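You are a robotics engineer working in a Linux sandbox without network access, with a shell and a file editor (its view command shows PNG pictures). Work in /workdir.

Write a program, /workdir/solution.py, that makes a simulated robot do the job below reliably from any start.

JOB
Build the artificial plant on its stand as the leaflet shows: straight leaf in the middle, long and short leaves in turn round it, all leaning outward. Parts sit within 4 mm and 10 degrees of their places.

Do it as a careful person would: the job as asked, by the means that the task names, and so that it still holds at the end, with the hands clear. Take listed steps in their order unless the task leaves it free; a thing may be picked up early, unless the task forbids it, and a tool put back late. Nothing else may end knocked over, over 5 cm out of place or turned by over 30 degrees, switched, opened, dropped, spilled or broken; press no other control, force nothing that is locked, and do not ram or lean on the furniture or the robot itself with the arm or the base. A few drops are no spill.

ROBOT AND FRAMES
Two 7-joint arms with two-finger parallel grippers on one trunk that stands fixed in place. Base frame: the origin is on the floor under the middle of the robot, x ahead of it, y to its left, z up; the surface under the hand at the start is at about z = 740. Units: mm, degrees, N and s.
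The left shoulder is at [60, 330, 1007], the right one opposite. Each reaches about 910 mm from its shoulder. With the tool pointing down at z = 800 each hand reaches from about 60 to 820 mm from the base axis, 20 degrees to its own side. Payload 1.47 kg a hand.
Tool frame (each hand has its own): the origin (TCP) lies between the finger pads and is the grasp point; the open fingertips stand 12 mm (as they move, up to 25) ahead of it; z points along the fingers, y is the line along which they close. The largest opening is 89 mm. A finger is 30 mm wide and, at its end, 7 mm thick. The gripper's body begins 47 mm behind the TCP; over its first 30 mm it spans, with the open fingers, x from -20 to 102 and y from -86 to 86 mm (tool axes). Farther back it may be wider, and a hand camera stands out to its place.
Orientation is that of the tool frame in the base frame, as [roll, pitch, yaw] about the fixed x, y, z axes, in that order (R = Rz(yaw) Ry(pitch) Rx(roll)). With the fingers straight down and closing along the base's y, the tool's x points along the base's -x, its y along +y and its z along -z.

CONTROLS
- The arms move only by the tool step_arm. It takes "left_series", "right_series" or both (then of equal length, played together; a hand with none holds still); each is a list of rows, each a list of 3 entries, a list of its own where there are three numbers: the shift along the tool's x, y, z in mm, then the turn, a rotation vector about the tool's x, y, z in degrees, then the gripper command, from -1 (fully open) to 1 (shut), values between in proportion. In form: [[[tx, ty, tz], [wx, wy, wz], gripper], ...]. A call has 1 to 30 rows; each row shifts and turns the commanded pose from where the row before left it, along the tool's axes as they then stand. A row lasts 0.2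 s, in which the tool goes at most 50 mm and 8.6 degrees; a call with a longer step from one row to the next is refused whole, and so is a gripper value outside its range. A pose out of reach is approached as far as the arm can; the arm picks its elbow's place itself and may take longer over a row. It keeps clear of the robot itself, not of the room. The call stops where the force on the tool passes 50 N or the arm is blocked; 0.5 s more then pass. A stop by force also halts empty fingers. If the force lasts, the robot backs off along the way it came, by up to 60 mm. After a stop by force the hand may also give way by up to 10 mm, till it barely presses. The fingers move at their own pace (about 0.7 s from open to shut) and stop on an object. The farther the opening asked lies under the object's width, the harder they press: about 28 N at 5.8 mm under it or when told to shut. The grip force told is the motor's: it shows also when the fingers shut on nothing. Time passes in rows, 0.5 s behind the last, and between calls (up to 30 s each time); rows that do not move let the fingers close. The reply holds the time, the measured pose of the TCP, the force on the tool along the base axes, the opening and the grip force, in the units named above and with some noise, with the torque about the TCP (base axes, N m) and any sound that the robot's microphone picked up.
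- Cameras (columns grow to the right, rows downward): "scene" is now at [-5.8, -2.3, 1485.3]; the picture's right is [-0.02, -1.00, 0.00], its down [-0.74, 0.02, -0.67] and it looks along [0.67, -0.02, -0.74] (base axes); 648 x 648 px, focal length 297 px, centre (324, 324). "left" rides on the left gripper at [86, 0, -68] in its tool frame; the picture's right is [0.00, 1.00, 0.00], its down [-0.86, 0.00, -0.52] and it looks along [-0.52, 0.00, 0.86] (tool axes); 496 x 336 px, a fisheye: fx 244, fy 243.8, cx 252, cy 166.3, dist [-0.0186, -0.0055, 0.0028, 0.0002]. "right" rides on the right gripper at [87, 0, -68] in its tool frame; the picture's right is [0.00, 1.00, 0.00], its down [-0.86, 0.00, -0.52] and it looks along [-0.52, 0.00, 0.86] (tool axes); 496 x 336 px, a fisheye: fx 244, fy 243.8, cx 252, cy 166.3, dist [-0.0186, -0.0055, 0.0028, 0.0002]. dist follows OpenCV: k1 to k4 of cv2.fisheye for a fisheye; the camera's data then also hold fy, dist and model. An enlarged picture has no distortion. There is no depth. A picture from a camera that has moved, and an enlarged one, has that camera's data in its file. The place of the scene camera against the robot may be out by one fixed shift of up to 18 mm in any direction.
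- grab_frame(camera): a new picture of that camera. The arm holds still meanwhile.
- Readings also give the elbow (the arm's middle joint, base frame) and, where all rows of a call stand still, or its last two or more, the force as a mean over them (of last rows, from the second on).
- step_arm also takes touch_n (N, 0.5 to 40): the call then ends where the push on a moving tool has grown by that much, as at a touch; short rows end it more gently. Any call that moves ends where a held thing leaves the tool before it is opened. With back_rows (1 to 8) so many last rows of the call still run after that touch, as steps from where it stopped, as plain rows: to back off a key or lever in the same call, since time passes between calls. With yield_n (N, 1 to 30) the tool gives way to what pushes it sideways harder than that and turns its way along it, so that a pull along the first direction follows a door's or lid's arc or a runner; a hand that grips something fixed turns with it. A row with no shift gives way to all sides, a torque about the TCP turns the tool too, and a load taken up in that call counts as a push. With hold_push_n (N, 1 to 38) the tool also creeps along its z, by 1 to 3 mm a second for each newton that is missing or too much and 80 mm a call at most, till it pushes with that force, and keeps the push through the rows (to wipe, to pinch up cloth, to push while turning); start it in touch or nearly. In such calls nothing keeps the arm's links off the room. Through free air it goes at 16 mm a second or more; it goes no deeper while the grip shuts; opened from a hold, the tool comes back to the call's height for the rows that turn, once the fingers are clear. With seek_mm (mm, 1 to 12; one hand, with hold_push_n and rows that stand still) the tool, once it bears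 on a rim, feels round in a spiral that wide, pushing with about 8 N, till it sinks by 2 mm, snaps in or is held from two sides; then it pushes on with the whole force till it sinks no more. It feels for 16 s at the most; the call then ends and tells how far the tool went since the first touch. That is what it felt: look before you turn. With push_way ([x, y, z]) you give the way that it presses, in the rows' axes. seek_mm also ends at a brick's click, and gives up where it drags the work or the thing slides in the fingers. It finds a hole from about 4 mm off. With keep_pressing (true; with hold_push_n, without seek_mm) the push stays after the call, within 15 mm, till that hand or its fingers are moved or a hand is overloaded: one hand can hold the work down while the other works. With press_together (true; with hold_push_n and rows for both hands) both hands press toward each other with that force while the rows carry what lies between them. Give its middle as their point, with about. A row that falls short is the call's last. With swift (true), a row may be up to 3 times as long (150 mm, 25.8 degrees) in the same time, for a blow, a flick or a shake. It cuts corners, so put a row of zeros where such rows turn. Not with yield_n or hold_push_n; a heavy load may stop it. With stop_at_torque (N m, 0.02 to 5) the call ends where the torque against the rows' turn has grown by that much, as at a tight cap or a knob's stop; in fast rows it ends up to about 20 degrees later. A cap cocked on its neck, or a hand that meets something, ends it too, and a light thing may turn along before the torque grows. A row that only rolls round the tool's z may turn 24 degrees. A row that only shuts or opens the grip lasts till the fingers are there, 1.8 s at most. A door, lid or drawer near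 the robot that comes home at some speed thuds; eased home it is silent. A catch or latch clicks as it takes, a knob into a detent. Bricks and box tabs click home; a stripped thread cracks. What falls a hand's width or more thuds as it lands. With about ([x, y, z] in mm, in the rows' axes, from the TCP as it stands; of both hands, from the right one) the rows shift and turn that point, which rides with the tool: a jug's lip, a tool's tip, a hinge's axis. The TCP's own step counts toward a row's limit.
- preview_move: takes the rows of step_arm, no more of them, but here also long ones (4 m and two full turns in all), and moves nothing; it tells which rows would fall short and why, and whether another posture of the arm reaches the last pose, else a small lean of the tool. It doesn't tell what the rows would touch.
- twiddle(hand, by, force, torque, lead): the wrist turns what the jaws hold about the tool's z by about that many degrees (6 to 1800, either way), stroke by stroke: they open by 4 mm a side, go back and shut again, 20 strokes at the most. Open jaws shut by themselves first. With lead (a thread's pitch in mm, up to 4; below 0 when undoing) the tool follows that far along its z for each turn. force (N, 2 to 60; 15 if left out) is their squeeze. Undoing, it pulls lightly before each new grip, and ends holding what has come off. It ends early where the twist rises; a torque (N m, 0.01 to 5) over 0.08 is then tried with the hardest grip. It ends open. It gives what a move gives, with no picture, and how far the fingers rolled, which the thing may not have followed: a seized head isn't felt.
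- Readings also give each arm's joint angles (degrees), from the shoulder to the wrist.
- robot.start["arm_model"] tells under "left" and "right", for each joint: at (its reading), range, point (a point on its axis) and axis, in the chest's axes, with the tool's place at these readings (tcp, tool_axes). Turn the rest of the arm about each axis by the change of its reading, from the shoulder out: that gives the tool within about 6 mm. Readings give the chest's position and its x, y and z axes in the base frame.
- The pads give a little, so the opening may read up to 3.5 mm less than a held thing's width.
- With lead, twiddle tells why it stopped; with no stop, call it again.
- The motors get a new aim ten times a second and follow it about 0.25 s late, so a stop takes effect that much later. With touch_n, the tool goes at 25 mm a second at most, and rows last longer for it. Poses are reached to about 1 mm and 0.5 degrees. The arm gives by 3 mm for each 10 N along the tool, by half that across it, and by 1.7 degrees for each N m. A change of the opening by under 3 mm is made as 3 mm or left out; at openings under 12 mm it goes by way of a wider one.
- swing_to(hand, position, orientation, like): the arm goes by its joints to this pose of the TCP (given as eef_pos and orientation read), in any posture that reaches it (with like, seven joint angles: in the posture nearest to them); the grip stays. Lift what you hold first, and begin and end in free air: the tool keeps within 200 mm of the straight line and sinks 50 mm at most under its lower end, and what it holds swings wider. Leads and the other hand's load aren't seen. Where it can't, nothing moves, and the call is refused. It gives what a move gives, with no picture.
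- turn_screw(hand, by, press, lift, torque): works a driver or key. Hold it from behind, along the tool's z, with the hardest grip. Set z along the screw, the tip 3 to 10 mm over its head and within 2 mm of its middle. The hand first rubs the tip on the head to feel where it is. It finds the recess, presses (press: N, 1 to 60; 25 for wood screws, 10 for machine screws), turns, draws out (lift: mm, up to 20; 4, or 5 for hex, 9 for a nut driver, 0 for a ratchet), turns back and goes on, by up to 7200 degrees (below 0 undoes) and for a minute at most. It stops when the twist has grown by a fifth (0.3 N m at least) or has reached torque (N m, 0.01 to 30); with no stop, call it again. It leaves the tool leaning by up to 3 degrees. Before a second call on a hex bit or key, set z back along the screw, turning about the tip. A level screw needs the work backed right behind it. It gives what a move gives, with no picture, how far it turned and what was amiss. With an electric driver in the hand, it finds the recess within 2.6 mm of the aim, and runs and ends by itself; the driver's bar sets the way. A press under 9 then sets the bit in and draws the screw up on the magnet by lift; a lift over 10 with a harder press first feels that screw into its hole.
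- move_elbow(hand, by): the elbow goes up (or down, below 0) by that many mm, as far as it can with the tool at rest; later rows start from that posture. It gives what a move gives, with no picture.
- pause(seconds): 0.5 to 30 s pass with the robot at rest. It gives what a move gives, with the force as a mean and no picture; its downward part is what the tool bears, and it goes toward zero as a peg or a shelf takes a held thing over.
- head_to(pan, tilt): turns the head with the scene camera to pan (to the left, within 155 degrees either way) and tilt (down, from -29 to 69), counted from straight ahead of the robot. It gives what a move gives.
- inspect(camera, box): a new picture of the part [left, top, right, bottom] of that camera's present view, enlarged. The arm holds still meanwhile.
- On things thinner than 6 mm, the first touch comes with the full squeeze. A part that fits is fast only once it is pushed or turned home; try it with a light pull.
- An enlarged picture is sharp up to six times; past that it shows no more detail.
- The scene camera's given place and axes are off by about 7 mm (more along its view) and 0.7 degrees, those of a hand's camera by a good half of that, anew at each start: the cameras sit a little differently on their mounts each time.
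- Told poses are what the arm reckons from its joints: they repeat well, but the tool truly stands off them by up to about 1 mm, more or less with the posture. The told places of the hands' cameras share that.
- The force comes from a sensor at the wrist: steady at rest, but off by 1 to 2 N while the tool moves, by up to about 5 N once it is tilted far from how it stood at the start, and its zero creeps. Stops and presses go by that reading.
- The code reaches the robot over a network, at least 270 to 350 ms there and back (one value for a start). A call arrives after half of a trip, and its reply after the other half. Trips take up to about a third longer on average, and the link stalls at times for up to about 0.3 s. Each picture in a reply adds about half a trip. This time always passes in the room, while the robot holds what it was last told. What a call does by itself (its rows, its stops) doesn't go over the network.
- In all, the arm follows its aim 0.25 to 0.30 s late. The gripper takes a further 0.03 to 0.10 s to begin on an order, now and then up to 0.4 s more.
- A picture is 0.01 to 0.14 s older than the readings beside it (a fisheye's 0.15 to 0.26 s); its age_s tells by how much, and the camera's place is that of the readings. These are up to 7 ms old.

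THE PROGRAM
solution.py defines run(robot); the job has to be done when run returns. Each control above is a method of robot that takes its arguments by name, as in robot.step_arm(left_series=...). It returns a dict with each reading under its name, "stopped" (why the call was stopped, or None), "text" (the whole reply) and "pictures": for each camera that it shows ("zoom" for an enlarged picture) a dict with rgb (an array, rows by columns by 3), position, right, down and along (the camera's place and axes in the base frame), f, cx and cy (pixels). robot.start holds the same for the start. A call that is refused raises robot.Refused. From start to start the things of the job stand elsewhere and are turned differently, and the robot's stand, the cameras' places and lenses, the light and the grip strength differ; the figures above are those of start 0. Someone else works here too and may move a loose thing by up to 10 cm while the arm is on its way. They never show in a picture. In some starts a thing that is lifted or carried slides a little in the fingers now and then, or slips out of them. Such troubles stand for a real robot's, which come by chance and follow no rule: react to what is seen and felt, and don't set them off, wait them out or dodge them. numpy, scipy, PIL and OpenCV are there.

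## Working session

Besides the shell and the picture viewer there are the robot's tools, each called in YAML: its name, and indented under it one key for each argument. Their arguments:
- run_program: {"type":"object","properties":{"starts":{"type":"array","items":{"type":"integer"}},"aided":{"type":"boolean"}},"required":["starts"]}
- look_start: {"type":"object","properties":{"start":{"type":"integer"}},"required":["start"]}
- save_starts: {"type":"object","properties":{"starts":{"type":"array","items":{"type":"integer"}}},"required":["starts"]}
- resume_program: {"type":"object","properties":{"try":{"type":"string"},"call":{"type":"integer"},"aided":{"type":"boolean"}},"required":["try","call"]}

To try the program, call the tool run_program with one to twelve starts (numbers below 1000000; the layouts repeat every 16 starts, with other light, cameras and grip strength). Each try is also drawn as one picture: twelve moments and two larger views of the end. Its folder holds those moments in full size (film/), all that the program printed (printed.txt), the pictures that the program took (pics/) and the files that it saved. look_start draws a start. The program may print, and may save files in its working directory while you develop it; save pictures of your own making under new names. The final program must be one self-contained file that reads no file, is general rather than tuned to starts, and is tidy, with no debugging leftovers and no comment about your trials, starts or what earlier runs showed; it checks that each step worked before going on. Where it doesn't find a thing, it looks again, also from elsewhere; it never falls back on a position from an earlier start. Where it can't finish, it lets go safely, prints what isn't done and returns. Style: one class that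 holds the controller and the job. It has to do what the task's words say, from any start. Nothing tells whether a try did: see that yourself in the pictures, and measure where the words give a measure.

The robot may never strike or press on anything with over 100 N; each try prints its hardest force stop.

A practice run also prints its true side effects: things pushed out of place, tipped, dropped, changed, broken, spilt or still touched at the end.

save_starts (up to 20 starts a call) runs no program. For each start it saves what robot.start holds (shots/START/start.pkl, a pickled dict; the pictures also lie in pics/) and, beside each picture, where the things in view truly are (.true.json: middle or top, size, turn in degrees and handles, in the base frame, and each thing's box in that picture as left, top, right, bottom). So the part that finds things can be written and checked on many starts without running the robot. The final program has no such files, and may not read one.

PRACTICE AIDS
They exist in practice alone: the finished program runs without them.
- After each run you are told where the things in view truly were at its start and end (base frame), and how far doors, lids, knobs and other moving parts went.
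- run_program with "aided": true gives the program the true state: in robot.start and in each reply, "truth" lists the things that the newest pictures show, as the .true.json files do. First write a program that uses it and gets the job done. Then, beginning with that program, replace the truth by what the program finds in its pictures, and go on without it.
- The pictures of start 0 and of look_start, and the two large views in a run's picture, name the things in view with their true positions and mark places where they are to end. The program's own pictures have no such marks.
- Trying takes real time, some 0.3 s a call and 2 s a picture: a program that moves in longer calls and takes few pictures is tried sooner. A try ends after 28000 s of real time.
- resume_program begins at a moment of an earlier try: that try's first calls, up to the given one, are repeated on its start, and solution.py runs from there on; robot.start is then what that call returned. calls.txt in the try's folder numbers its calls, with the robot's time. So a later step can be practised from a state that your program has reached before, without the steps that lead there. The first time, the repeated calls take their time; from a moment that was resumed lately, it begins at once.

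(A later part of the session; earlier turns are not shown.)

```bash
cd /workdir; ls; wc -l solution.py; cmp solution.py /tmp/final_035.py && echo same; python -m py_compile solution.py && echo ok
```

```text
__pycache__
dev
log.txt
pics
runs
shots
solution.py
start0
1739 solution.py
same
ok
```

run_program:
  starts: [93,94,95,96,97,98,99,100,101,102,103,104]
  aided: false

```text
start 93: the program ran to its end; ended at 2011 s after 818 calls; force stops 0; side effects: none; picture: runs/035_start93/film.png
truly, at the start (base frame, mm): three-legged plant stand middle [636.0, 114.0, 774.0], turned -91.0 degrees; clay pot middle [458.0, 188.0, 789.0], turned 152.0 degrees; cement weight middle [539.0, 463.0, 766.0], turned -143.0 degrees; pebble disc middle [461.0, -12.0, 761.0], turned 148.0 degrees; long leaf middle [759.0, 110.0, 748.0], turned -37.0 degrees; short leaf middle [685.0, 480.0, 751.0], turned -67.0 degrees; long leaf middle [663.0, -44.0, 748.0], turned 174.0 degrees; short leaf middle [773.0, 335.0, 814.0], turned 90.0 degrees; long leaf middle [688.0, -332.0, 746.0], turned 86.0 degrees; short leaf middle [805.0, 255.0, 751.0], turned -179.0 degrees; straight leaf middle [630.0, -242.0, 745.0], turned -37.0 degrees; long leaf rack middle [730.0, -176.0, 754.0], turned -90.0 degrees
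truly, at the end (base frame, mm): three-legged plant stand middle [342.0, 7.0, 774.0], turned -119.0 degrees; clay pot middle [353.0, 1.0, 830.0], turned -172.0 degrees; cement weight middle [353.0, 1.0, 813.0], turned -175.0 degrees; pebble disc middle [352.0, 0.0, 864.0], turned -179.0 degrees; long leaf middle [304.0, 26.0, 936.0], turned -119.0 degrees; short leaf middle [351.0, 57.0, 914.0], turned -179.0 degrees; long leaf middle [353.0, -55.0, 936.0], turned 1.0 degrees; short leaf middle [403.0, -28.0, 914.0], turned 61.0 degrees; long leaf middle [400.0, 28.0, 936.0], turned 121.0 degrees; short leaf middle [302.0, -30.0, 914.0], turned -59.0 degrees; straight leaf middle [352.0, 0.0, 967.0], turned 121.0 degrees
Looking again: the stand is not where it was thought to be.
The plant is built.

start 94: the program ran to its end; ended at 1632 s after 707 calls; force stops 0; side effects: none; picture: runs/035_start94/film.png
truly, at the start (base frame, mm): three-legged plant stand middle [588.0, 28.0, 774.0], turned -38.0 degrees; clay pot middle [616.0, 230.0, 789.0], turned -90.0 degrees; cement weight middle [458.0, 293.0, 766.0], turned 58.0 degrees; pebble disc middle [542.0, -155.0, 761.0], turned 88.0 degrees; long leaf middle [773.0, -58.0, 748.0], turned -168.0 degrees; short leaf middle [653.0, 380.0, 751.0], turned -37.0 degrees; long leaf middle [616.0, -306.0, 750.0], turned 133.0 degrees; short leaf middle [779.0, 324.0, 814.0], turned 80.0 degrees; long leaf middle [513.0, -260.0, 748.0], turned -91.0 degrees; short leaf middle [761.0, 135.0, 751.0], turned 121.0 degrees; straight leaf middle [558.0, -364.0, 745.0], turned -19.0 degrees; long leaf rack middle [724.0, -229.0, 754.0], turned -100.0 degrees
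truly, at the end (base frame, mm): three-legged plant stand middle [346.0, -11.0, 774.0], turned -17.0 degrees; clay pot middle [351.0, 0.0, 830.0], turned 176.0 degrees; cement weight middle [351.0, -1.0, 813.0], turned -23.0 degrees; pebble disc middle [351.0, 0.0, 864.0], turned 104.0 degrees; long leaf middle [312.0, 40.0, 936.0], turned -136.0 degrees; short leaf middle [367.0, 56.0, 914.0], turned 164.0 degrees; long leaf middle [405.0, 12.0, 936.0], turned 104.0 degrees; short leaf middle [392.0, -42.0, 914.0], turned 44.0 degrees; long leaf middle [336.0, -50.0, 936.0], turned -16.0 degrees; short leaf middle [296.0, -14.0, 914.0], turned -76.0 degrees; straight leaf middle [351.0, 0.0, 967.0], turned -16.0 degrees
The plant is built.

start 95: the program ran to its end; ended at 2048 s after 839 calls; force stops 0; side effects: none; picture: runs/035_start95/film.png
truly, at the start (base frame, mm): three-legged plant stand middle [517.0, 102.0, 774.0], turned 145.0 degrees; clay pot middle [528.0, 357.0, 789.0], turned -94.0 degrees; cement weight middle [585.0, 563.0, 766.0], turned -91.0 degrees; pebble disc middle [472.0, -95.0, 761.0], turned 61.0 degrees; long leaf middle [670.0, -100.0, 748.0], turned 176.0 degrees; short leaf middle [659.0, 391.0, 751.0], turned -20.0 degrees; long leaf middle [772.0, -161.0, 836.0], turned 92.0 degrees; short leaf middle [697.0, 378.0, 751.0], turned -7.0 degrees; long leaf middle [811.0, -250.0, 762.0], turned 91.0 degrees; short leaf middle [735.0, 197.0, 751.0], turned 76.0 degrees; straight leaf middle [622.0, -311.0, 745.0], turned -9.0 degrees; long leaf rack middle [758.0, -189.0, 754.0], turned -88.0 degrees; short leaf rack middle [755.0, 335.0, 754.0], turned -90.0 degrees
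truly, at the end (base frame, mm): three-legged plant stand middle [359.0, 31.0, 774.0], turned 125.0 degrees; clay pot middle [349.0, 24.0, 830.0], turned -122.0 degrees; cement weight middle [349.0, 25.0, 813.0], turned -130.0 degrees; pebble disc middle [348.0, 24.0, 864.0], turned 65.0 degrees; long leaf middle [352.0, -31.0, 936.0], turned 5.0 degrees; short leaf middle [343.0, 83.0, 914.0], turned -175.0 degrees; long leaf middle [393.0, 56.0, 936.0], turned 125.0 degrees; short leaf middle [302.0, -9.0, 914.0], turned -53.0 degrees; long leaf middle [298.0, 48.0, 936.0], turned -116.0 degrees; short leaf middle [400.0, 0.0, 914.0], turned 65.0 degrees; straight leaf middle [348.0, 24.0, 967.0], turned 125.0 degrees
Looking again: the short leaf 3 was not brought to the other hand.
Looking again: the long leaf 2 was not brought to its place.
The plant is built.

start 96: the program ran to its end; ended at 2143 s after 867 calls; force stops 0; side effects: none; picture: runs/035_start96/film.png
truly, at the start (base frame, mm): three-legged plant stand middle [705.0, -63.0, 774.0], turned -90.0 degrees; clay pot middle [679.0, 103.0, 789.0], turned 15.0 degrees; cement weight middle [525.0, 340.0, 766.0], turned -4.0 degrees; pebble disc middle [537.0, -179.0, 761.0], turned 92.0 degrees; long leaf middle [713.0, -238.0, 748.0], turned -25.0 degrees; short leaf middle [664.0, 306.0, 751.0], turned 99.0 degrees; long leaf middle [681.0, -372.0, 746.0], turned -32.0 degrees; short leaf middle [919.0, 213.0, 751.0], turned 178.0 degrees; long leaf middle [759.0, -462.0, 748.0], turned -108.0 degrees; short leaf middle [487.0, 29.0, 751.0], turned 87.0 degrees; straight leaf middle [900.0, -493.0, 745.0], turned -32.0 degrees; long leaf rack middle [775.0, -320.0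, 754.0], turned -90.0 degrees
truly, at the end (base frame, mm): three-legged plant stand middle [349.0, 4.0, 774.0], turned -110.0 degrees; clay pot middle [361.0, 0.0, 830.0], turned -49.0 degrees; cement weight middle [361.0, 0.0, 813.0], turned -97.0 degrees; pebble disc middle [361.0, 1.0, 864.0], turned 129.0 degrees; long leaf middle [404.0, 36.0, 936.0], turned 129.0 degrees; short leaf middle [415.0, -20.0, 914.0], turned 69.0 degrees; long leaf middle [309.0, 21.0, 936.0], turned -111.0 degrees; short leaf middle [352.0, 57.0, 914.0], turned -171.0 degrees; long leaf middle [368.0, -54.0, 936.0], turned 9.0 degrees; short leaf middle [316.0, -35.0, 914.0], turned -51.0 degrees; straight leaf middle [361.0, 1.0, 967.0], turned 129.0 degrees
Looking again: the short leaf 1 was not brought to the other hand.
The plant is built.

start 97: the program ran to its end; ended at 1789 s after 788 calls; force stops 0; side effects: none; picture: runs/035_start97/film.png
truly, at the start (base frame, mm): three-legged plant stand middle [647.0, 0.0, 774.0], turned -90.0 degrees; clay pot middle [494.0, 178.0, 789.0], turned -73.0 degrees; cement weight middle [424.0, 344.0, 766.0], turned 175.0 degrees; pebble disc middle [526.0, -215.0, 761.0], turned 160.0 degrees; long leaf middle [726.0, -113.0, 748.0], turned 81.0 degrees; short leaf middle [671.0, 345.0, 751.0], turned -34.0 degrees; long leaf middle [596.0, -226.0, 760.0], turned -60.0 degrees; short leaf middle [811.0, 281.0, 751.0], turned 172.0 degrees; long leaf middle [494.0, -324.0, 746.0], turned -113.0 degrees; short leaf middle [778.0, 85.0, 751.0], turned -166.0 degrees; straight leaf middle [743.0, -428.0, 745.0], turned -89.0 degrees; long leaf rack middle [725.0, -270.0, 754.0], turned -90.0 degrees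; short leaf rack middle [757.0, 261.0, 754.0], turned -99.0 degrees
truly, at the end (base frame, mm): three-legged plant stand middle [338.0, -4.0, 774.0], turned -69.0 degrees; clay pot middle [351.0, -1.0, 830.0], turned -95.0 degrees; cement weight middle [352.0, -1.0, 813.0], turned 129.0 degrees; pebble disc middle [352.0, 0.0, 864.0], turned -129.0 degrees; long leaf middle [301.0, -21.0, 936.0], turned -69.0 degrees; short leaf middle [307.0, 36.0, 914.0], turned -129.0 degrees; long leaf middle [396.0, -35.0, 936.0], turned 51.0 degrees; short leaf middle [344.0, -56.0, 914.0], turned -9.0 degrees; long leaf middle [361.0, 54.0, 936.0], turned 171.0 degrees; short leaf middle [407.0, 21.0, 914.0], turned 111.0 degrees; straight leaf middle [352.0, 0.0, 967.0], turned 51.0 degrees
Looking again: the disc has moved.
The plant is built.

start 98: the program ran to its end; ended at 2273 s after 938 calls; force stops 0; side effects: none; picture: runs/035_start98/film.png
truly, at the start (base frame, mm): three-legged plant stand middle [676.0, -34.0, 774.0], turned 144.0 degrees; clay pot middle [620.0, 190.0, 789.0], turned -90.0 degrees; cement weight middle [559.0, 356.0, 766.0], turned -159.0 degrees; pebble disc middle [524.0, -225.0, 761.0], turned -174.0 degrees; long leaf middle [480.0, 28.0, 748.0], turned -19.0 degrees; short leaf middle [742.0, 427.0, 751.0], turned 173.0 degrees; long leaf middle [786.0, -216.0, 746.0], turned 175.0 degrees; short leaf middle [773.0, 235.0, 814.0], turned 90.0 degrees; long leaf middle [693.0, -367.0, 755.0], turned -155.0 degrees; short leaf middle [701.0, 144.0, 751.0], turned 18.0 degrees; straight leaf middle [790.0, -396.0, 745.0], turned 120.0 degrees; short leaf rack middle [755.0, 235.0, 754.0], turned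 -90.0 degrees
truly, at the end (base frame, mm): three-legged plant stand middle [361.0, 20.0, 774.0], turned 124.0 degrees; clay pot middle [351.0, 12.0, 830.0], turned -177.0 degrees; cement weight middle [351.0, 12.0, 813.0], turned 142.0 degrees; pebble disc middle [352.0, 12.0, 864.0], turned -116.0 degrees; long leaf middle [302.0, 36.0, 936.0], turned -116.0 degrees; short leaf middle [404.0, -13.0, 914.0], turned 64.0 degrees; long leaf middle [355.0, -43.0, 936.0], turned 4.0 degrees; short leaf middle [303.0, -19.0, 914.0], turned -56.0 degrees; long leaf middle [398.0, 42.0, 936.0], turned 124.0 degrees; short leaf middle [348.0, 70.0, 914.0], turned -176.0 degrees; straight leaf middle [351.0, 12.0, 967.0], turned 124.0 degrees
Looking again: the stand slipped out.
Looking again: the weight has moved.
Looking again: the weight was not brought to its place.
Looking again: the short leaf 1 was not brought to the other hand.
The plant is built.

start 99: the program ran to its end; ended at 1769 s after 753 calls; force stops 0; side effects: none; picture: runs/035_start99/film.png
truly, at the start (base frame, mm): three-legged plant stand middle [514.0, 121.0, 774.0], turned -82.0 degrees; clay pot middle [562.0, 318.0, 789.0], turned 20.0 degrees; cement weight middle [650.0, 546.0, 766.0], turned 70.0 degrees; pebble disc middle [433.0, -81.0, 761.0], turned 167.0 degrees; long leaf middle [647.0, -133.0, 748.0], turned -26.0 degrees; short leaf middle [898.0, 415.0, 751.0], turned 49.0 degrees; long leaf middle [738.0, -222.0, 766.0], turned -88.0 degrees; short leaf middle [698.0, 296.0, 751.0], turned 16.0 degrees; long leaf middle [633.0, -384.0, 746.0], turned -9.0 degrees; short leaf middle [709.0, 74.0, 751.0], turned 132.0 degrees; straight leaf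 middle [554.0, -323.0, 745.0], turned 117.0 degrees
truly, at the end (base frame, mm): three-legged plant stand middle [339.0, 2.0, 774.0], turned -102.0 degrees; clay pot middle [352.0, -1.0, 830.0], turned -1.0 degrees; cement weight middle [352.0, -1.0, 813.0], turned 9.0 degrees; pebble disc middle [353.0, 0.0, 864.0], turned -160.0 degrees; long leaf middle [299.0, 10.0, 936.0], turned -100.0 degrees; short leaf middle [316.0, -43.0, 914.0], turned -40.0 degrees; long leaf middle [388.0, 42.0, 936.0], turned 140.0 degrees; short leaf middle [411.0, -10.0, 914.0], turned 80.0 degrees; long leaf middle [372.0, -52.0, 936.0], turned 20.0 degrees; short leaf middle [333.0, 54.0, 914.0], turned -160.0 degrees; straight leaf middle [353.0, 0.0, 967.0], turned -100.0 degrees
The plant is built.

start 100: the program ran to its end; ended at 1589 s after 683 calls; force stops 0; side effects: none; picture: runs/035_start100/film.png
truly, at the start (base frame, mm): three-legged plant stand middle [700.0, 99.0, 774.0], turned -96.0 degrees; clay pot middle [542.0, 300.0, 789.0], turned 11.0 degrees; cement weight middle [533.0, 520.0, 766.0], turned -146.0 degrees; pebble disc middle [466.0, -163.0, 761.0], turned -19.0 degrees; long leaf middle [603.0, -38.0, 748.0], turned -119.0 degrees; short leaf middle [679.0, 543.0, 751.0], turned -103.0 degrees; long leaf middle [803.0, -144.0, 746.0], turned -165.0 degrees; short leaf middle [690.0, 384.0, 751.0], turned 157.0 degrees; long leaf middle [720.0, -352.0, 748.0], turned -48.0 degrees; short leaf middle [757.0, 154.0, 746.0], turned 44.0 degrees; straight leaf middle [585.0, -315.0, 745.0], turned 6.0 degrees; short leaf rack middle [743.0, 321.0, 754.0], turned -89.0 degrees; long leaf rack middle [725.0, -170.0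, 754.0], turned -90.0 degrees
truly, at the end (base frame, mm): three-legged plant stand middle [339.0, -3.0, 774.0], turned -77.0 degrees; clay pot middle [353.0, 0.0, 830.0], turned 10.0 degrees; cement weight middle [352.0, -1.0, 813.0], turned 93.0 degrees; pebble disc middle [353.0, 0.0, 864.0], turned -17.0 degrees; long leaf middle [369.0, 53.0, 936.0], turned 163.0 degrees; short leaf middle [313.0, 42.0, 914.0], turned -137.0 degrees; long leaf middle [391.0, -40.0, 936.0], turned 43.0 degrees; short leaf middle [336.0, -56.0, 914.0], turned -16.0 degrees; long leaf middle [299.0, -13.0, 936.0], turned -77.0 degrees; short leaf middle [410.0, 14.0, 914.0], turned 103.0 degrees; straight leaf middle [353.0, 0.0, 967.0], turned 163.0 degrees
The plant is built.

start 101: the program ran to its end; ended at 1656 s after 689 calls; force stops 0; side effects: none; picture: runs/035_start101/film.png
truly, at the start (base frame, mm): three-legged plant stand middle [542.0, 65.0, 774.0], turned -161.0 degrees; clay pot middle [620.0, 240.0, 789.0], turned -90.0 degrees; cement weight middle [641.0, 380.0, 766.0], turned 157.0 degrees; pebble disc middle [482.0, -145.0, 761.0], turned -115.0 degrees; long leaf middle [714.0, -71.0, 748.0], turned 75.0 degrees; short leaf middle [408.0, 308.0, 751.0], turned -40.0 degrees; long leaf middle [796.0, -286.0, 748.0], turned 153.0 degrees; short leaf middle [775.0, 221.0, 814.0], turned 91.0 degrees; long leaf middle [681.0, -396.0, 748.0], turned 144.0 degrees; short leaf middle [755.0, 130.0, 761.0], turned 37.0 degrees; straight leaf middle [528.0, -370.0, 745.0], turned 118.0 degrees; long leaf rack middle [663.0, -231.0, 754.0], turned -94.0 degrees
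truly, at the end (base frame, mm): three-legged plant stand middle [343.0, 10.0, 774.0], turned -142.0 degrees; clay pot middle [350.0, 1.0, 830.0], turned 175.0 degrees; cement weight middle [350.0, 1.0, 813.0], turned 58.0 degrees; pebble disc middle [350.0, 1.0, 864.0], turned -82.0 degrees; long leaf middle [316.0, 44.0, 936.0], turned -142.0 degrees; short leaf middle [386.0, -45.0, 914.0], turned 38.0 degrees; long leaf middle [404.0, 9.0, 936.0], turned 98.0 degrees; short leaf middle [292.0, -8.0, 914.0], turned -82.0 degrees; long leaf middle [329.0, -51.0, 936.0], turned -22.0 degrees; short leaf middle [371.0, 55.0, 914.0], turned 158.0 degrees; straight leaf middle [350.0, 1.0, 967.0], turned -142.0 degrees
The plant is built.

start 102: the program ran to its end; ended at 1981 s after 827 calls; force stops 0; side effects: none; picture: runs/035_start102/film.png
truly, at the start (base frame, mm): three-legged plant stand middle [650.0, -103.0, 774.0], turned -92.0 degrees; clay pot middle [574.0, 53.0, 789.0], turned 4.0 degrees; cement weight middle [576.0, 230.0, 766.0], turned -50.0 degrees; pebble disc middle [465.0, -228.0, 761.0], turned 48.0 degrees; long leaf middle [646.0, -209.0, 746.0], turned -140.0 degrees; short leaf middle [749.0, 255.0, 751.0], turned 72.0 degrees; long leaf middle [717.0, -391.0, 836.0], turned 85.0 degrees; short leaf middle [699.0, 118.0, 751.0], turned -17.0 degrees; long leaf middle [522.0, -401.0, 746.0], turned -56.0 degrees; short leaf middle [744.0, -49.0, 745.0], turned -11.0 degrees; straight leaf middle [571.0, -462.0, 745.0], turned 151.0 degrees; long leaf rack middle [700.0, -417.0, 754.0], turned -95.0 degrees
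truly, at the end (base frame, mm): three-legged plant stand middle [339.0, 6.0, 774.0], turned -112.0 degrees; clay pot middle [350.0, 2.0, 830.0], turned -46.0 degrees; cement weight middle [351.0, 2.0, 813.0], turned -81.0 degrees; pebble disc middle [350.0, 3.0, 864.0], turned 7.0 degrees; long leaf middle [394.0, 36.0, 936.0], turned 127.0 degrees; short leaf middle [304.0, -32.0, 914.0], turned -53.0 degrees; long leaf middle [299.0, 25.0, 936.0], turned -113.0 degrees; short leaf middle [342.0, 61.0, 914.0], turned -173.0 degrees; long leaf middle [357.0, -52.0, 936.0], turned 7.0 degrees; short leaf middle [404.0, -20.0, 914.0], turned 67.0 degrees; straight leaf middle [350.0, 3.0, 967.0], turned 127.0 degrees
Looking again: the fingers missed the short leaf 3.
Looking again: the fingers missed the short leaf 3.
The plant is built.

start 103: the program ran to its end; ended at 1623 s after 730 calls; force stops 0; side effects: none; picture: runs/035_start103/film.png
truly, at the start (base frame, mm): three-legged plant stand middle [709.0, 43.0, 774.0], turned 88.0 degrees; clay pot middle [488.0, 130.0, 789.0], turned -106.0 degrees; cement weight middle [541.0, 385.0, 766.0], turned -68.0 degrees; pebble disc middle [462.0, -66.0, 761.0], turned -77.0 degrees; long leaf middle [740.0, -188.0, 836.0], turned 90.0 degrees; short leaf middle [871.0, 377.0, 751.0], turned -178.0 degrees; long leaf middle [512.0, -275.0, 748.0], turned -26.0 degrees; short leaf middle [739.0, 201.0, 751.0], turned 148.0 degrees; long leaf middle [650.0, -382.0, 748.0], turned -173.0 degrees; short leaf middle [669.0, -211.0, 751.0], turned -15.0 degrees; straight leaf middle [758.0, -329.0, 770.0], turned 94.0 degrees; long leaf rack middle [725.0, -270.0, 754.0], turned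 -90.0 degrees; short leaf rack middle [701.0, 293.0, 754.0], turned -103.0 degrees
truly, at the end (base frame, mm): three-legged plant stand middle [362.0, 2.0, 774.0], turned 108.0 degrees; clay pot middle [350.0, -2.0, 830.0], turned -128.0 degrees; cement weight middle [350.0, -3.0, 813.0], turned -166.0 degrees; pebble disc middle [350.0, -2.0, 864.0], turned -132.0 degrees; long leaf middle [402.0, 15.0, 936.0], turned 108.0 degrees; short leaf middle [296.0, -19.0, 914.0], turned -72.0 degrees; long leaf middle [338.0, -56.0, 936.0], turned -12.0 degrees; short leaf middle [362.0, 55.0, 914.0], turned 168.0 degrees; long leaf middle [309.0, 34.0, 936.0], turned -132.0 degrees; short leaf middle [392.0, -41.0, 914.0], turned 48.0 degrees; straight leaf middle [349.0, -1.0, 967.0], turned -12.0 degrees
The plant is built.

start 104: the program ran to its end; ended at 2140 s after 942 calls; force stops 0; side effects: none; picture: runs/035_start104/film.png
truly, at the start (base frame, mm): three-legged plant stand middle [645.0, -29.0, 774.0], turned -7.0 degrees; clay pot middle [624.0, 144.0, 789.0], turned 83.0 degrees; cement weight middle [468.0, 283.0, 766.0], turned -26.0 degrees; pebble disc middle [541.0, -188.0, 761.0], turned -1.0 degrees; long leaf middle [709.0, -147.0, 748.0], turned -119.0 degrees; short leaf middle [706.0, 420.0, 751.0], turned -138.0 degrees; long leaf middle [657.0, -205.0, 748.0], turned 48.0 degrees; long leaf middle [676.0, -501.0, 748.0], turned 74.0 degrees; short leaf middle [819.0, -9.0, 751.0], turned 139.0 degrees; straight leaf middle [870.0, -419.0, 745.0], turned 126.0 degrees
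truly, at the end (base frame, mm): three-legged plant stand middle [358.0, -12.0, 774.0], turned 13.0 degrees; clay pot middle [354.0, 0.0, 830.0], turned 14.0 degrees; cement weight middle [355.0, -1.0, 813.0], turned -47.0 degrees; pebble disc middle [355.0, 0.0, 864.0], turned 13.0 degrees; long leaf middle [396.0, 37.0, 936.0], turned 133.0 degrees; short leaf middle [342.0, 56.0, 914.0], turned -167.0 degrees; long leaf middle [304.0, 15.0, 936.0], turned -107.0 degrees; short leaf middle [411.0, -18.0, 914.0], turned 73.0 degrees; long leaf middle [368.0, -54.0, 936.0], turned 13.0 degrees; short leaf middle [313.0, -39.0, 914.0], turned -47.0 degrees; straight leaf middle [355.0, -1.0, 967.0], turned -108.0 degrees
Looking again: the straight leaf 1 slipped out.
Looking again: the straight leaf 1 was not brought to its place.
The plant is built.
```

```bash
cd /workdir; ls runs/035_start93; cat > /tmp/chk.py <<'E'
import numpy as np
D={
93:((342,7,-119),(353,1),(353,1),(352,0,-179),[(304,26,-119),(353,-55,1),(400,28,121)],[(351,57,-179),(403,-28,61),(302,-30,-59)],(352,0,121)),
94:((346,-11,-17),(351,0),(351,-1),(351,0,104),[(312,40,-136),(405,12,104),(336,-50,-16)],[(367,56,164),(392,-42,44),(296,-14,-76)],(351,0,-16)),
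95:((359,31,125),(349,24),(349,25),(348,24,65),[(352,-31,5),(393,56,125),(298,48,-116)],[(343,83,-175),(302,-9,-53),(400,0,65)],(348,24,125)),
96:((349,4,-110),(361,0),(361,0),(361,1,129),[(404,36,129),(309,21,-111),(368,-54,9)],[(415,-20,69),(352,57,-171),(316,-35,-51)],(361,1,129)),
97:((338,-4,-69),(351,-1),(352,-1),(352,0,-129),[(301,-21,-69),(396,-35,51),(361,54,171)],[(307,36,-129),(344,-56,-9),(407,21,111)],(352,0,51)),
98:((361,20,124),(351,12),(351,12),(352,12,-116),[(302,36,-116),(355,-43,4),(398,42,124)],[(404,-13,64),(303,-19,-56),(348,70,-176)],(351,12,124)),
99:((339,2,-102),(352,-1),(352,-1),(353,0,-160),[(299,10,-100),(388,42,140),(372,-52,20)],[(316,-43,-40),(411,-10,80),(333,54,-160)],(353,0,-100)),
100:((339,-3,-77),(353,0),(352,-1),(353,0,-17),[(369,53,163),(391,-40,43),(299,-13,-77)],[(313,42,-137),(336,-56,-16),(410,14,103)],(353,0,163)),
101:((343,10,-142),(350,1),(350,1),(350,1,-82),[(316,44,-142),(404,9,98),(329,-51,-22)],[(386,-45,38),(292,-8,-82),(371,55,158)],(350,1,-142)),
102:((339,6,-112),(350,2),(351,2),(350,3,7),[(394,36,127),(299,25,-113),(357,-52,7)],[(304,-32,-53),(342,61,-173),(404,-20,67)],(350,3,127)),
103:((362,2,108),(350,-2),(350,-3),(350,-2,-132),[(402,15,108),(338,-56,-12),(309,34,-132)],[(296,-19,-72),(362,55,168),(392,-41,48)],(349,-1,-12)),
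104:((358,-12,13),(354,0),(355,-1),(355,0,13),[(396,37,133),(304,15,-107),(368,-54,13)],[(342,56,-167),(411,-18,73),(313,-39,-47)],(355,-1,-108)),
}
w=lambda a,p:abs((a+p/2)%p-p/2)
for s,(st,pot,wt,disc,L,S,mid) in D.items():
    a=np.radians(st[2]-90); c=np.array(st[:2])-12.3*np.array([np.cos(a),np.sin(a)])
    off=lambda p:np.hypot(*(np.array(p[:2])-c))
    rad=[np.hypot(*(np.array(p[:2])-disc[:2])) for p in L+S]
    lean=[w(np.degrees(np.arctan2(p[1]-disc[1],p[0]-disc[0]))-(p[2]-90),360) for p in L+S]
    print(s,'off pot %.1f wt %.1f disc %.1f mid %.1f'%tuple(map(off,(pot,wt,disc,mid))),'| yaw',max([w(p[2]-st[2],120) for p in L+[mid]]+[w(p[2]-st[2]-60,120) for p in S]),'| r %.0f-%.0f'%(min(rad),max(rad)),'outward err %.1f'%max(lean))
E
python /tmp/chk.py; cat runs/035_start98/printed.txt; echo; cat runs/035_start104/printed.txt; grep -il "thud" runs/035_start*/* 2>/dev/null
```

```text
calls.txt
film
film.png
pics
printed.txt
solution.py
93 off pot 0.2 wt 0.2 disc 1.3 mid 1.3 | yaw 0.0 | r 55-58 outward err 0.7
94 off pot 1.6 wt 2.3 disc 1.6 mid 1.6 | yaw 1.0 | r 52-59 outward err 1.5
95 off pot 0.1 wt 1.1 disc 0.9 mid 0.9 | yaw 2.0 | r 55-59 outward err 1.3
96 off pot 0.5 wt 0.5 disc 1.3 mid 1.3 | yaw 1.0 | r 55-58 outward err 1.7
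97 off pot 2.1 wt 2.9 disc 2.5 mid 2.5 | yaw 0.0 | r 55-59 outward err 1.4
98 off pot 1.1 wt 1.1 disc 1.6 mid 1.1 | yaw 0.0 | r 55-58 outward err 1.7
99 off pot 1.1 wt 1.1 disc 2.0 mid 2.0 | yaw 2.0 | r 55-59 outward err 0.7
100 off pot 2.0 wt 1.3 disc 2.0 mid 2.0 | yaw 1.0 | r 55-59 outward err 0.9
101 off pot 0.9 wt 0.9 disc 0.9 mid 0.9 | yaw 0.0 | r 55-59 outward err 0.8
102 off pot 0.7 wt 0.9 disc 1.7 mid 1.7 | yaw 1.0 | r 55-59 outward err 0.9
103 off pot 0.4 wt 1.2 disc 0.4 mid 1.5 | yaw 0.0 | r 55-58 outward err 0.9
104 off pot 1.2 wt 1.0 disc 0.2 mid 1.0 | yaw 1.0 | r 53-59 outward err 0.9
Looking again: the stand slipped out.
Looking again: the weight has moved.
Looking again: the weight was not brought to its place.
Looking again: the short leaf 1 was not brought to the other hand.
The plant is built.

Looking again: the straight leaf 1 slipped out.
Looking again: the straight leaf 1 was not brought to its place.
The plant is built.
```

View /workdir/runs/035_start104/film.png

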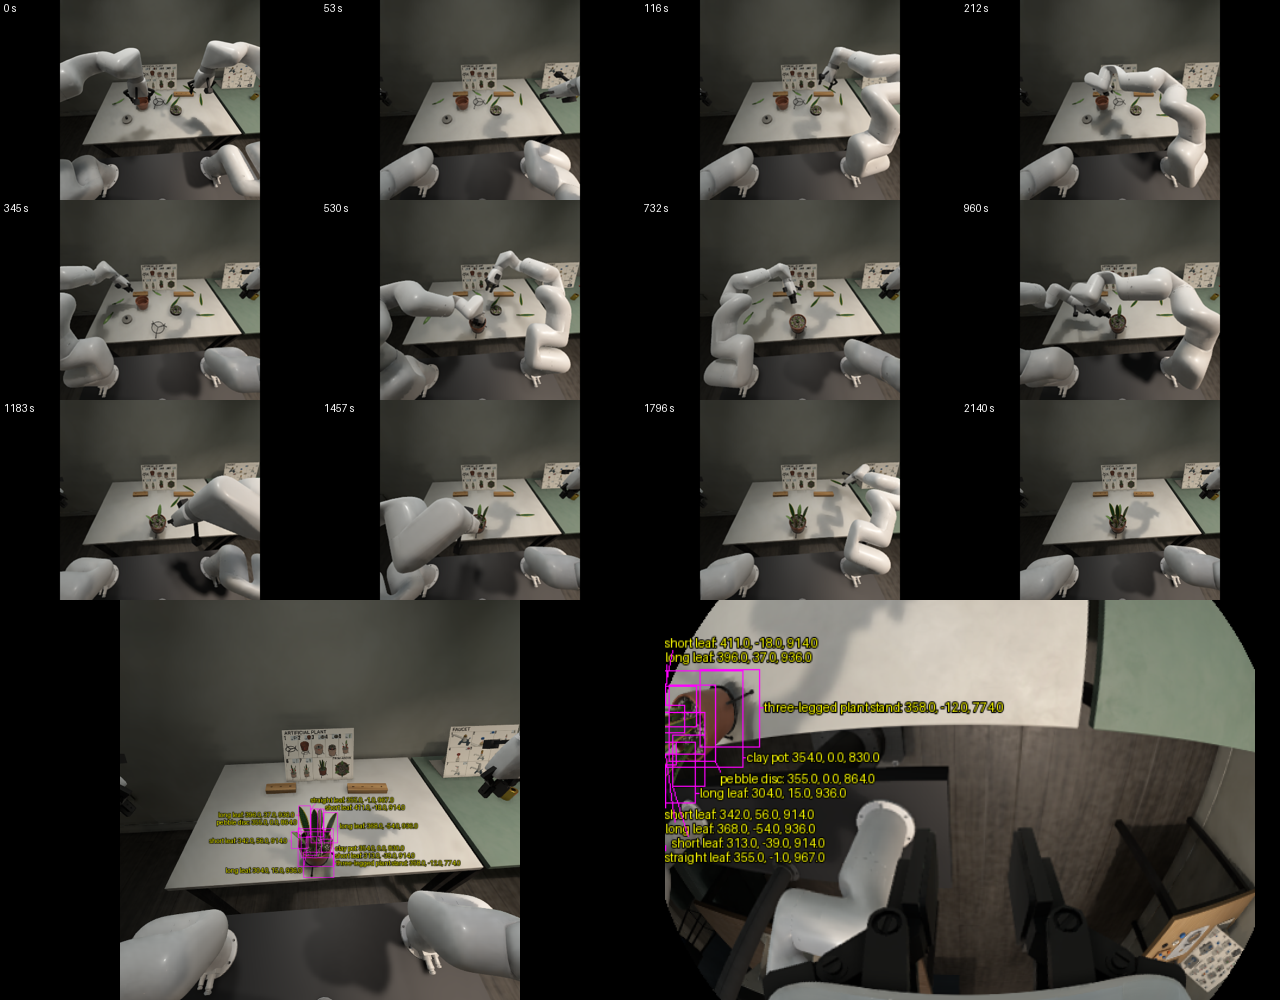

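View /workdir/runs/035_start98/film.png

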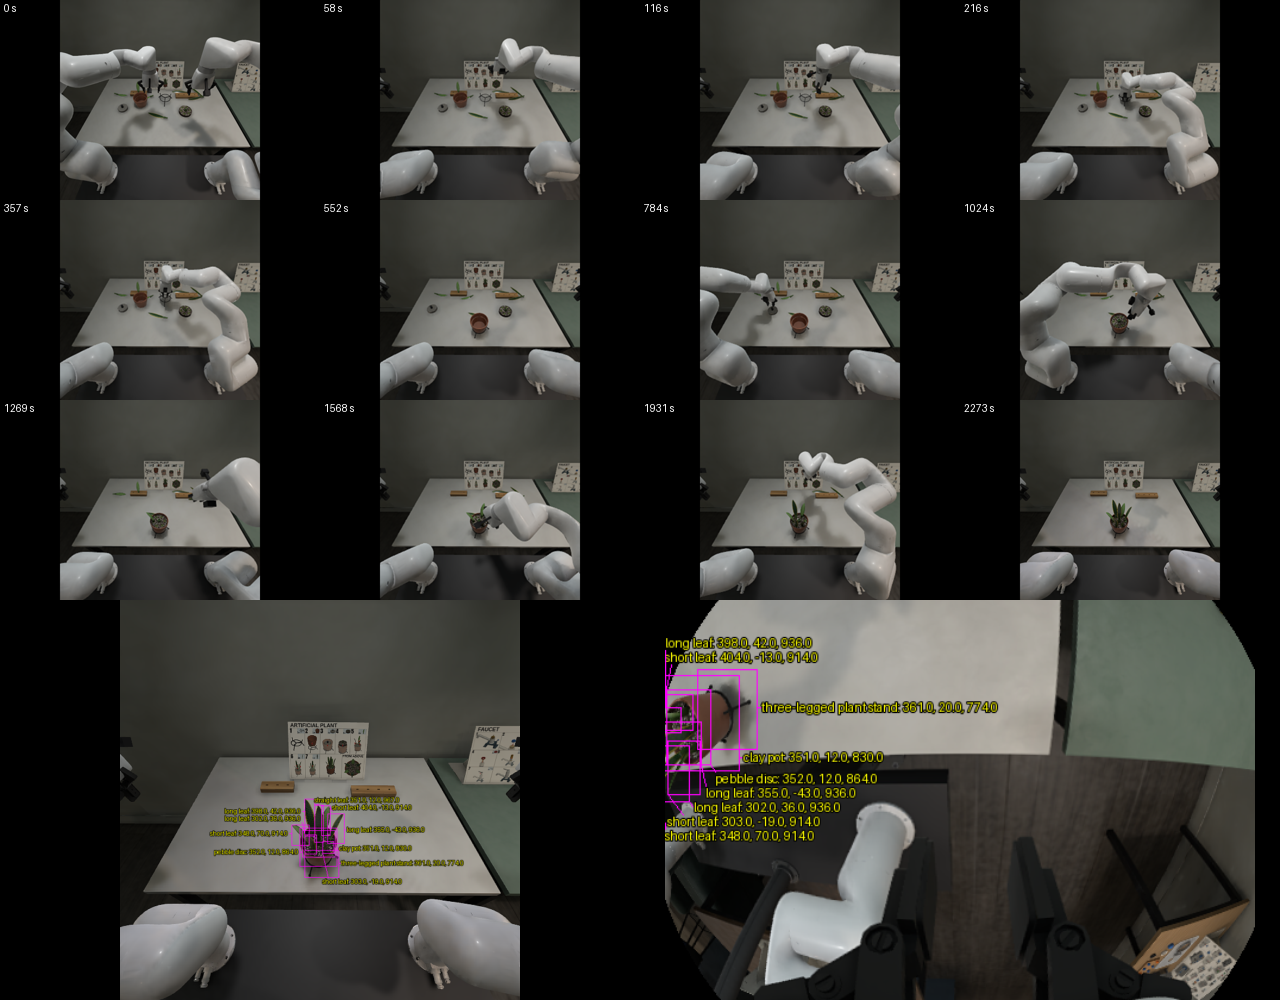

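```bash
cd /workdir; grep -n "was not brought\|slipped out\|is not where it was" solution.py; head -5 runs/035_start98/calls.txt | cut -c1-250; grep -ic "left the\|leaves the\|stopped" runs/035_start*/calls.txt; grep -n "open(\|pickle\|truth\|imwrite" solution.py; cmp solution.py runs/035_start104/solution.py && echo "same as run"
```

```text
1011:        self.require(min(counts) > 2, "the disc is not where it was seen")
1110:        self.require(there, f"the {name} is not where it was thought to be")
1285:        self.require(self.holds(grasp.hand), f"the {name} slipped out")
1299:        self.require(self.travel(hand, postures[k, 0]) and self.holds(hand), f"the {name} was not brought to its place")
1315:            self.require(self.holds(hand), f"the {name} slipped out")
1333:        self.require(self.holds(hand), f"the {name} slipped out")
1542:            self.require(arrived and self.holds(giver), f"the {name} was not brought to the other hand")
1556:        self.require(self.holds(taker), f"the {name} slipped out")
1 4.0 s step_arm
2 9.7 s step_arm
3 16.6 s step_arm
4 19.2 s step_arm
5 21.2 s swing_to
runs/035_start100/calls.txt:0
runs/035_start101/calls.txt:0
runs/035_start102/calls.txt:0
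runs/035_start103/calls.txt:0
runs/035_start104/calls.txt:0
runs/035_start93/calls.txt:0
runs/035_start94/calls.txt:0
runs/035_start95/calls.txt:0
runs/035_start96/calls.txt:0
runs/035_start97/calls.txt:0
runs/035_start98/calls.txt:0
runs/035_start99/calls.txt:0
same as run
```

```bash
cd /workdir; sed -n 1275,1340p solution.py; sed -n 1528,1560p solution.py
```

```text
        if over_table < 4.5 and thing.kind in BLADES and not self.state["stopped"]:
            self.move(hand, shifted(self.tool(hand), -(over_table + 1.5) * Z), 0.6, touch_n=2.5)
        width = self.jaws(hand, 0)
        self.require(GRIPS[thing.kind][1] < width < GRIPS[thing.kind][2], f"the fingers missed the {name}")
        thing.hand, thing.hold = hand, inverse(self.tool(hand)) @ thing.T

    def take(self, name, grasp):
        lift = SEATS[name][2] if name in SEATS and self.stacked(name) else 45
        self.grip(name, grasp)
        self.move(grasp.hand, shifted(self.tool(grasp.hand), lift * Z), 12)
        self.require(self.holds(grasp.hand), f"the {name} slipped out")
        self.caution = 0.0

    def bring(self, name, goals, height, skip=()):
        """Carries a held thing to this height over the best of these poses, and tells which that is."""
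        hand = self.things[name].hand
        tools = goals @ inverse(self.things[name].hold)
        postures, cost = self.plan(hand, np.stack([shifted(tools, height * Z), tools, tools @ pose(-55 * Z)], 1))
        gaps = np.minimum(self.room(hand, table=False)(carried(tools, gripper(self.state[hand + "_grip_width"] + 14))),
                          self.room(hand, skip, table=False)(carried(tools, self.hand_balls(hand))))
        cost += np.where(gaps > 1, 2 * np.exp(-abs(gaps) / 25), np.inf)
        cost += 0.5 * abs(postures[:, 0] - self.joints(hand)).max(1)
        k = np.argmin(cost)
        self.require(np.isfinite(cost[k]), f"the {name} cannot be put down from this grip")
        self.require(self.travel(hand, postures[k, 0]) and self.holds(hand), f"the {name} was not brought to its place")
        return goals[k]

    def end_error(self, name, goal):
        """How far a part's lower end stands beside where it would be at the goal."""
        thing = self.things[name]
        return np.hypot(*apply(inverse(goal) @ thing.T, thing.shape.cloud[:, 2].min() * Z)[:2])

    def align(self, name, goal):
        """Nudges a held part till its lower end is at the goal, and tells whether it touched nothing on the way."""
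        thing, hand = self.things[name], self.things[name].hand
        end, unloaded = thing.shape.cloud[:, 2].min() * Z, np.array(self.state[hand + "_contact_force"])
        sway = np.radians([1, 1, 0.3] if thing.kind in BLADES else [0, 0, 1])
        for count in range(10):
            turn = self.random.uniform(-1, 1, 3) * sway * min(count / 4, 0.8)
            self.move(hand, goal @ pose(end, turn) @ pose(-end) @ inverse(thing.hold), 2.5, touch_n=4)
            self.require(self.holds(hand), f"the {name} slipped out")
            if self.state["stopped"] or np.linalg.norm(self.state[hand + "_contact_force"] - unloaded) > 4:
                return False
            if self.end_error(name, goal) < 0.25 + 0.03 * count:
                break
        return True

    def lower(self, name, goal, exact=False):
        """Lowers a held thing to a pose till it bears on something, and tells how far above that pose it stopped."""
        thing, hand = self.things[name], self.things[name].hand
        tool, height = goal @ inverse(thing.hold), (thing.T - goal)[2, 3]
        self.move(hand, shifted(tool, height * Z))
        if exact:
            free = self.align(name, shifted(goal, 30 * Z)) and self.align(name, shifted(goal, 8 * Z))
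        else:
            free = self.move(hand, shifted(tool, min(height, 8) * Z), 2.5, touch_n=4)
        if free:
            self.move(hand, shifted(self.aim[hand], -13 * Z), 1.0, touch_n=4)
        self.require(self.holds(hand), f"the {name} slipped out")
        return (thing.T - goal)[2, 3]

    def let_go(self, hand, back=60.0, wider=16.0):
        if not self.opening[hand]:
            self.jaws(hand, self.state[hand + "_grip_width"] + wider)
        for thing in self.things.values():
            thing.hand = None if thing.hand == hand else thing.hand
            pairs = [(giver, giving[k, 0]), (taker, taking[k, 0])]
            if all(self.room(hand, other=self.body(*other))(self.arm_balls(hand, posture[None]))[0] > 25
                   for (hand, posture), other in zip(pairs, pairs[::-1])):
                return giving[k, 0], taking[k, 1], grasps[which[k]]
        raise Trouble(f"the {name} cannot be handed over from this grip")

    def hand_over(self, name):
        """Passes a leaf from the hand at its collar to the other one, which takes its blade from the tip."""
        thing = self.things[name]
        giver, taker = thing.hand, OTHER[thing.hand]
        self.jaws(taker, 26)
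        for _ in range(3):
            giving, taking, grasp = self.meeting(name)
            arrived = self.travel(giver, giving)
            self.require(arrived and self.holds(giver), f"the {name} was not brought to the other hand")
            self.require(self.travel(taker, taking), "the other hand could not come to it")
            planned = thing.T @ grasp
            self.require(self.refit(name, self.peek_both(name)), f"the {name} has shifted in the hand")
            if close(planned, thing.T @ grasp, 20, 12):
                break
            self.park(taker)
        else:
            raise Trouble(f"the {name} does not stay still in the hand")
        self.move(taker, thing.T @ grasp @ pose(-70 * Z))
        self.require(self.move(taker, thing.T @ grasp, 5, touch_n=4), "the other hand met something")
        self.require(0.8 < self.jaws(taker, 0) < 8, f"the other hand missed the {name}")
        thing.hand, thing.hold = taker, inverse(grasp)
        self.let_go(giver, 70)
        self.require(self.holds(taker), f"the {name} slipped out")
        self.require(self.refit(name, self.peek_both(name), PINCHED), f"the {name} has shifted in the hand")

    def sight(self, name, slot):
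        """Measures a held leaf over its slot with both cameras, each set right by what it sees of the disc."""
```

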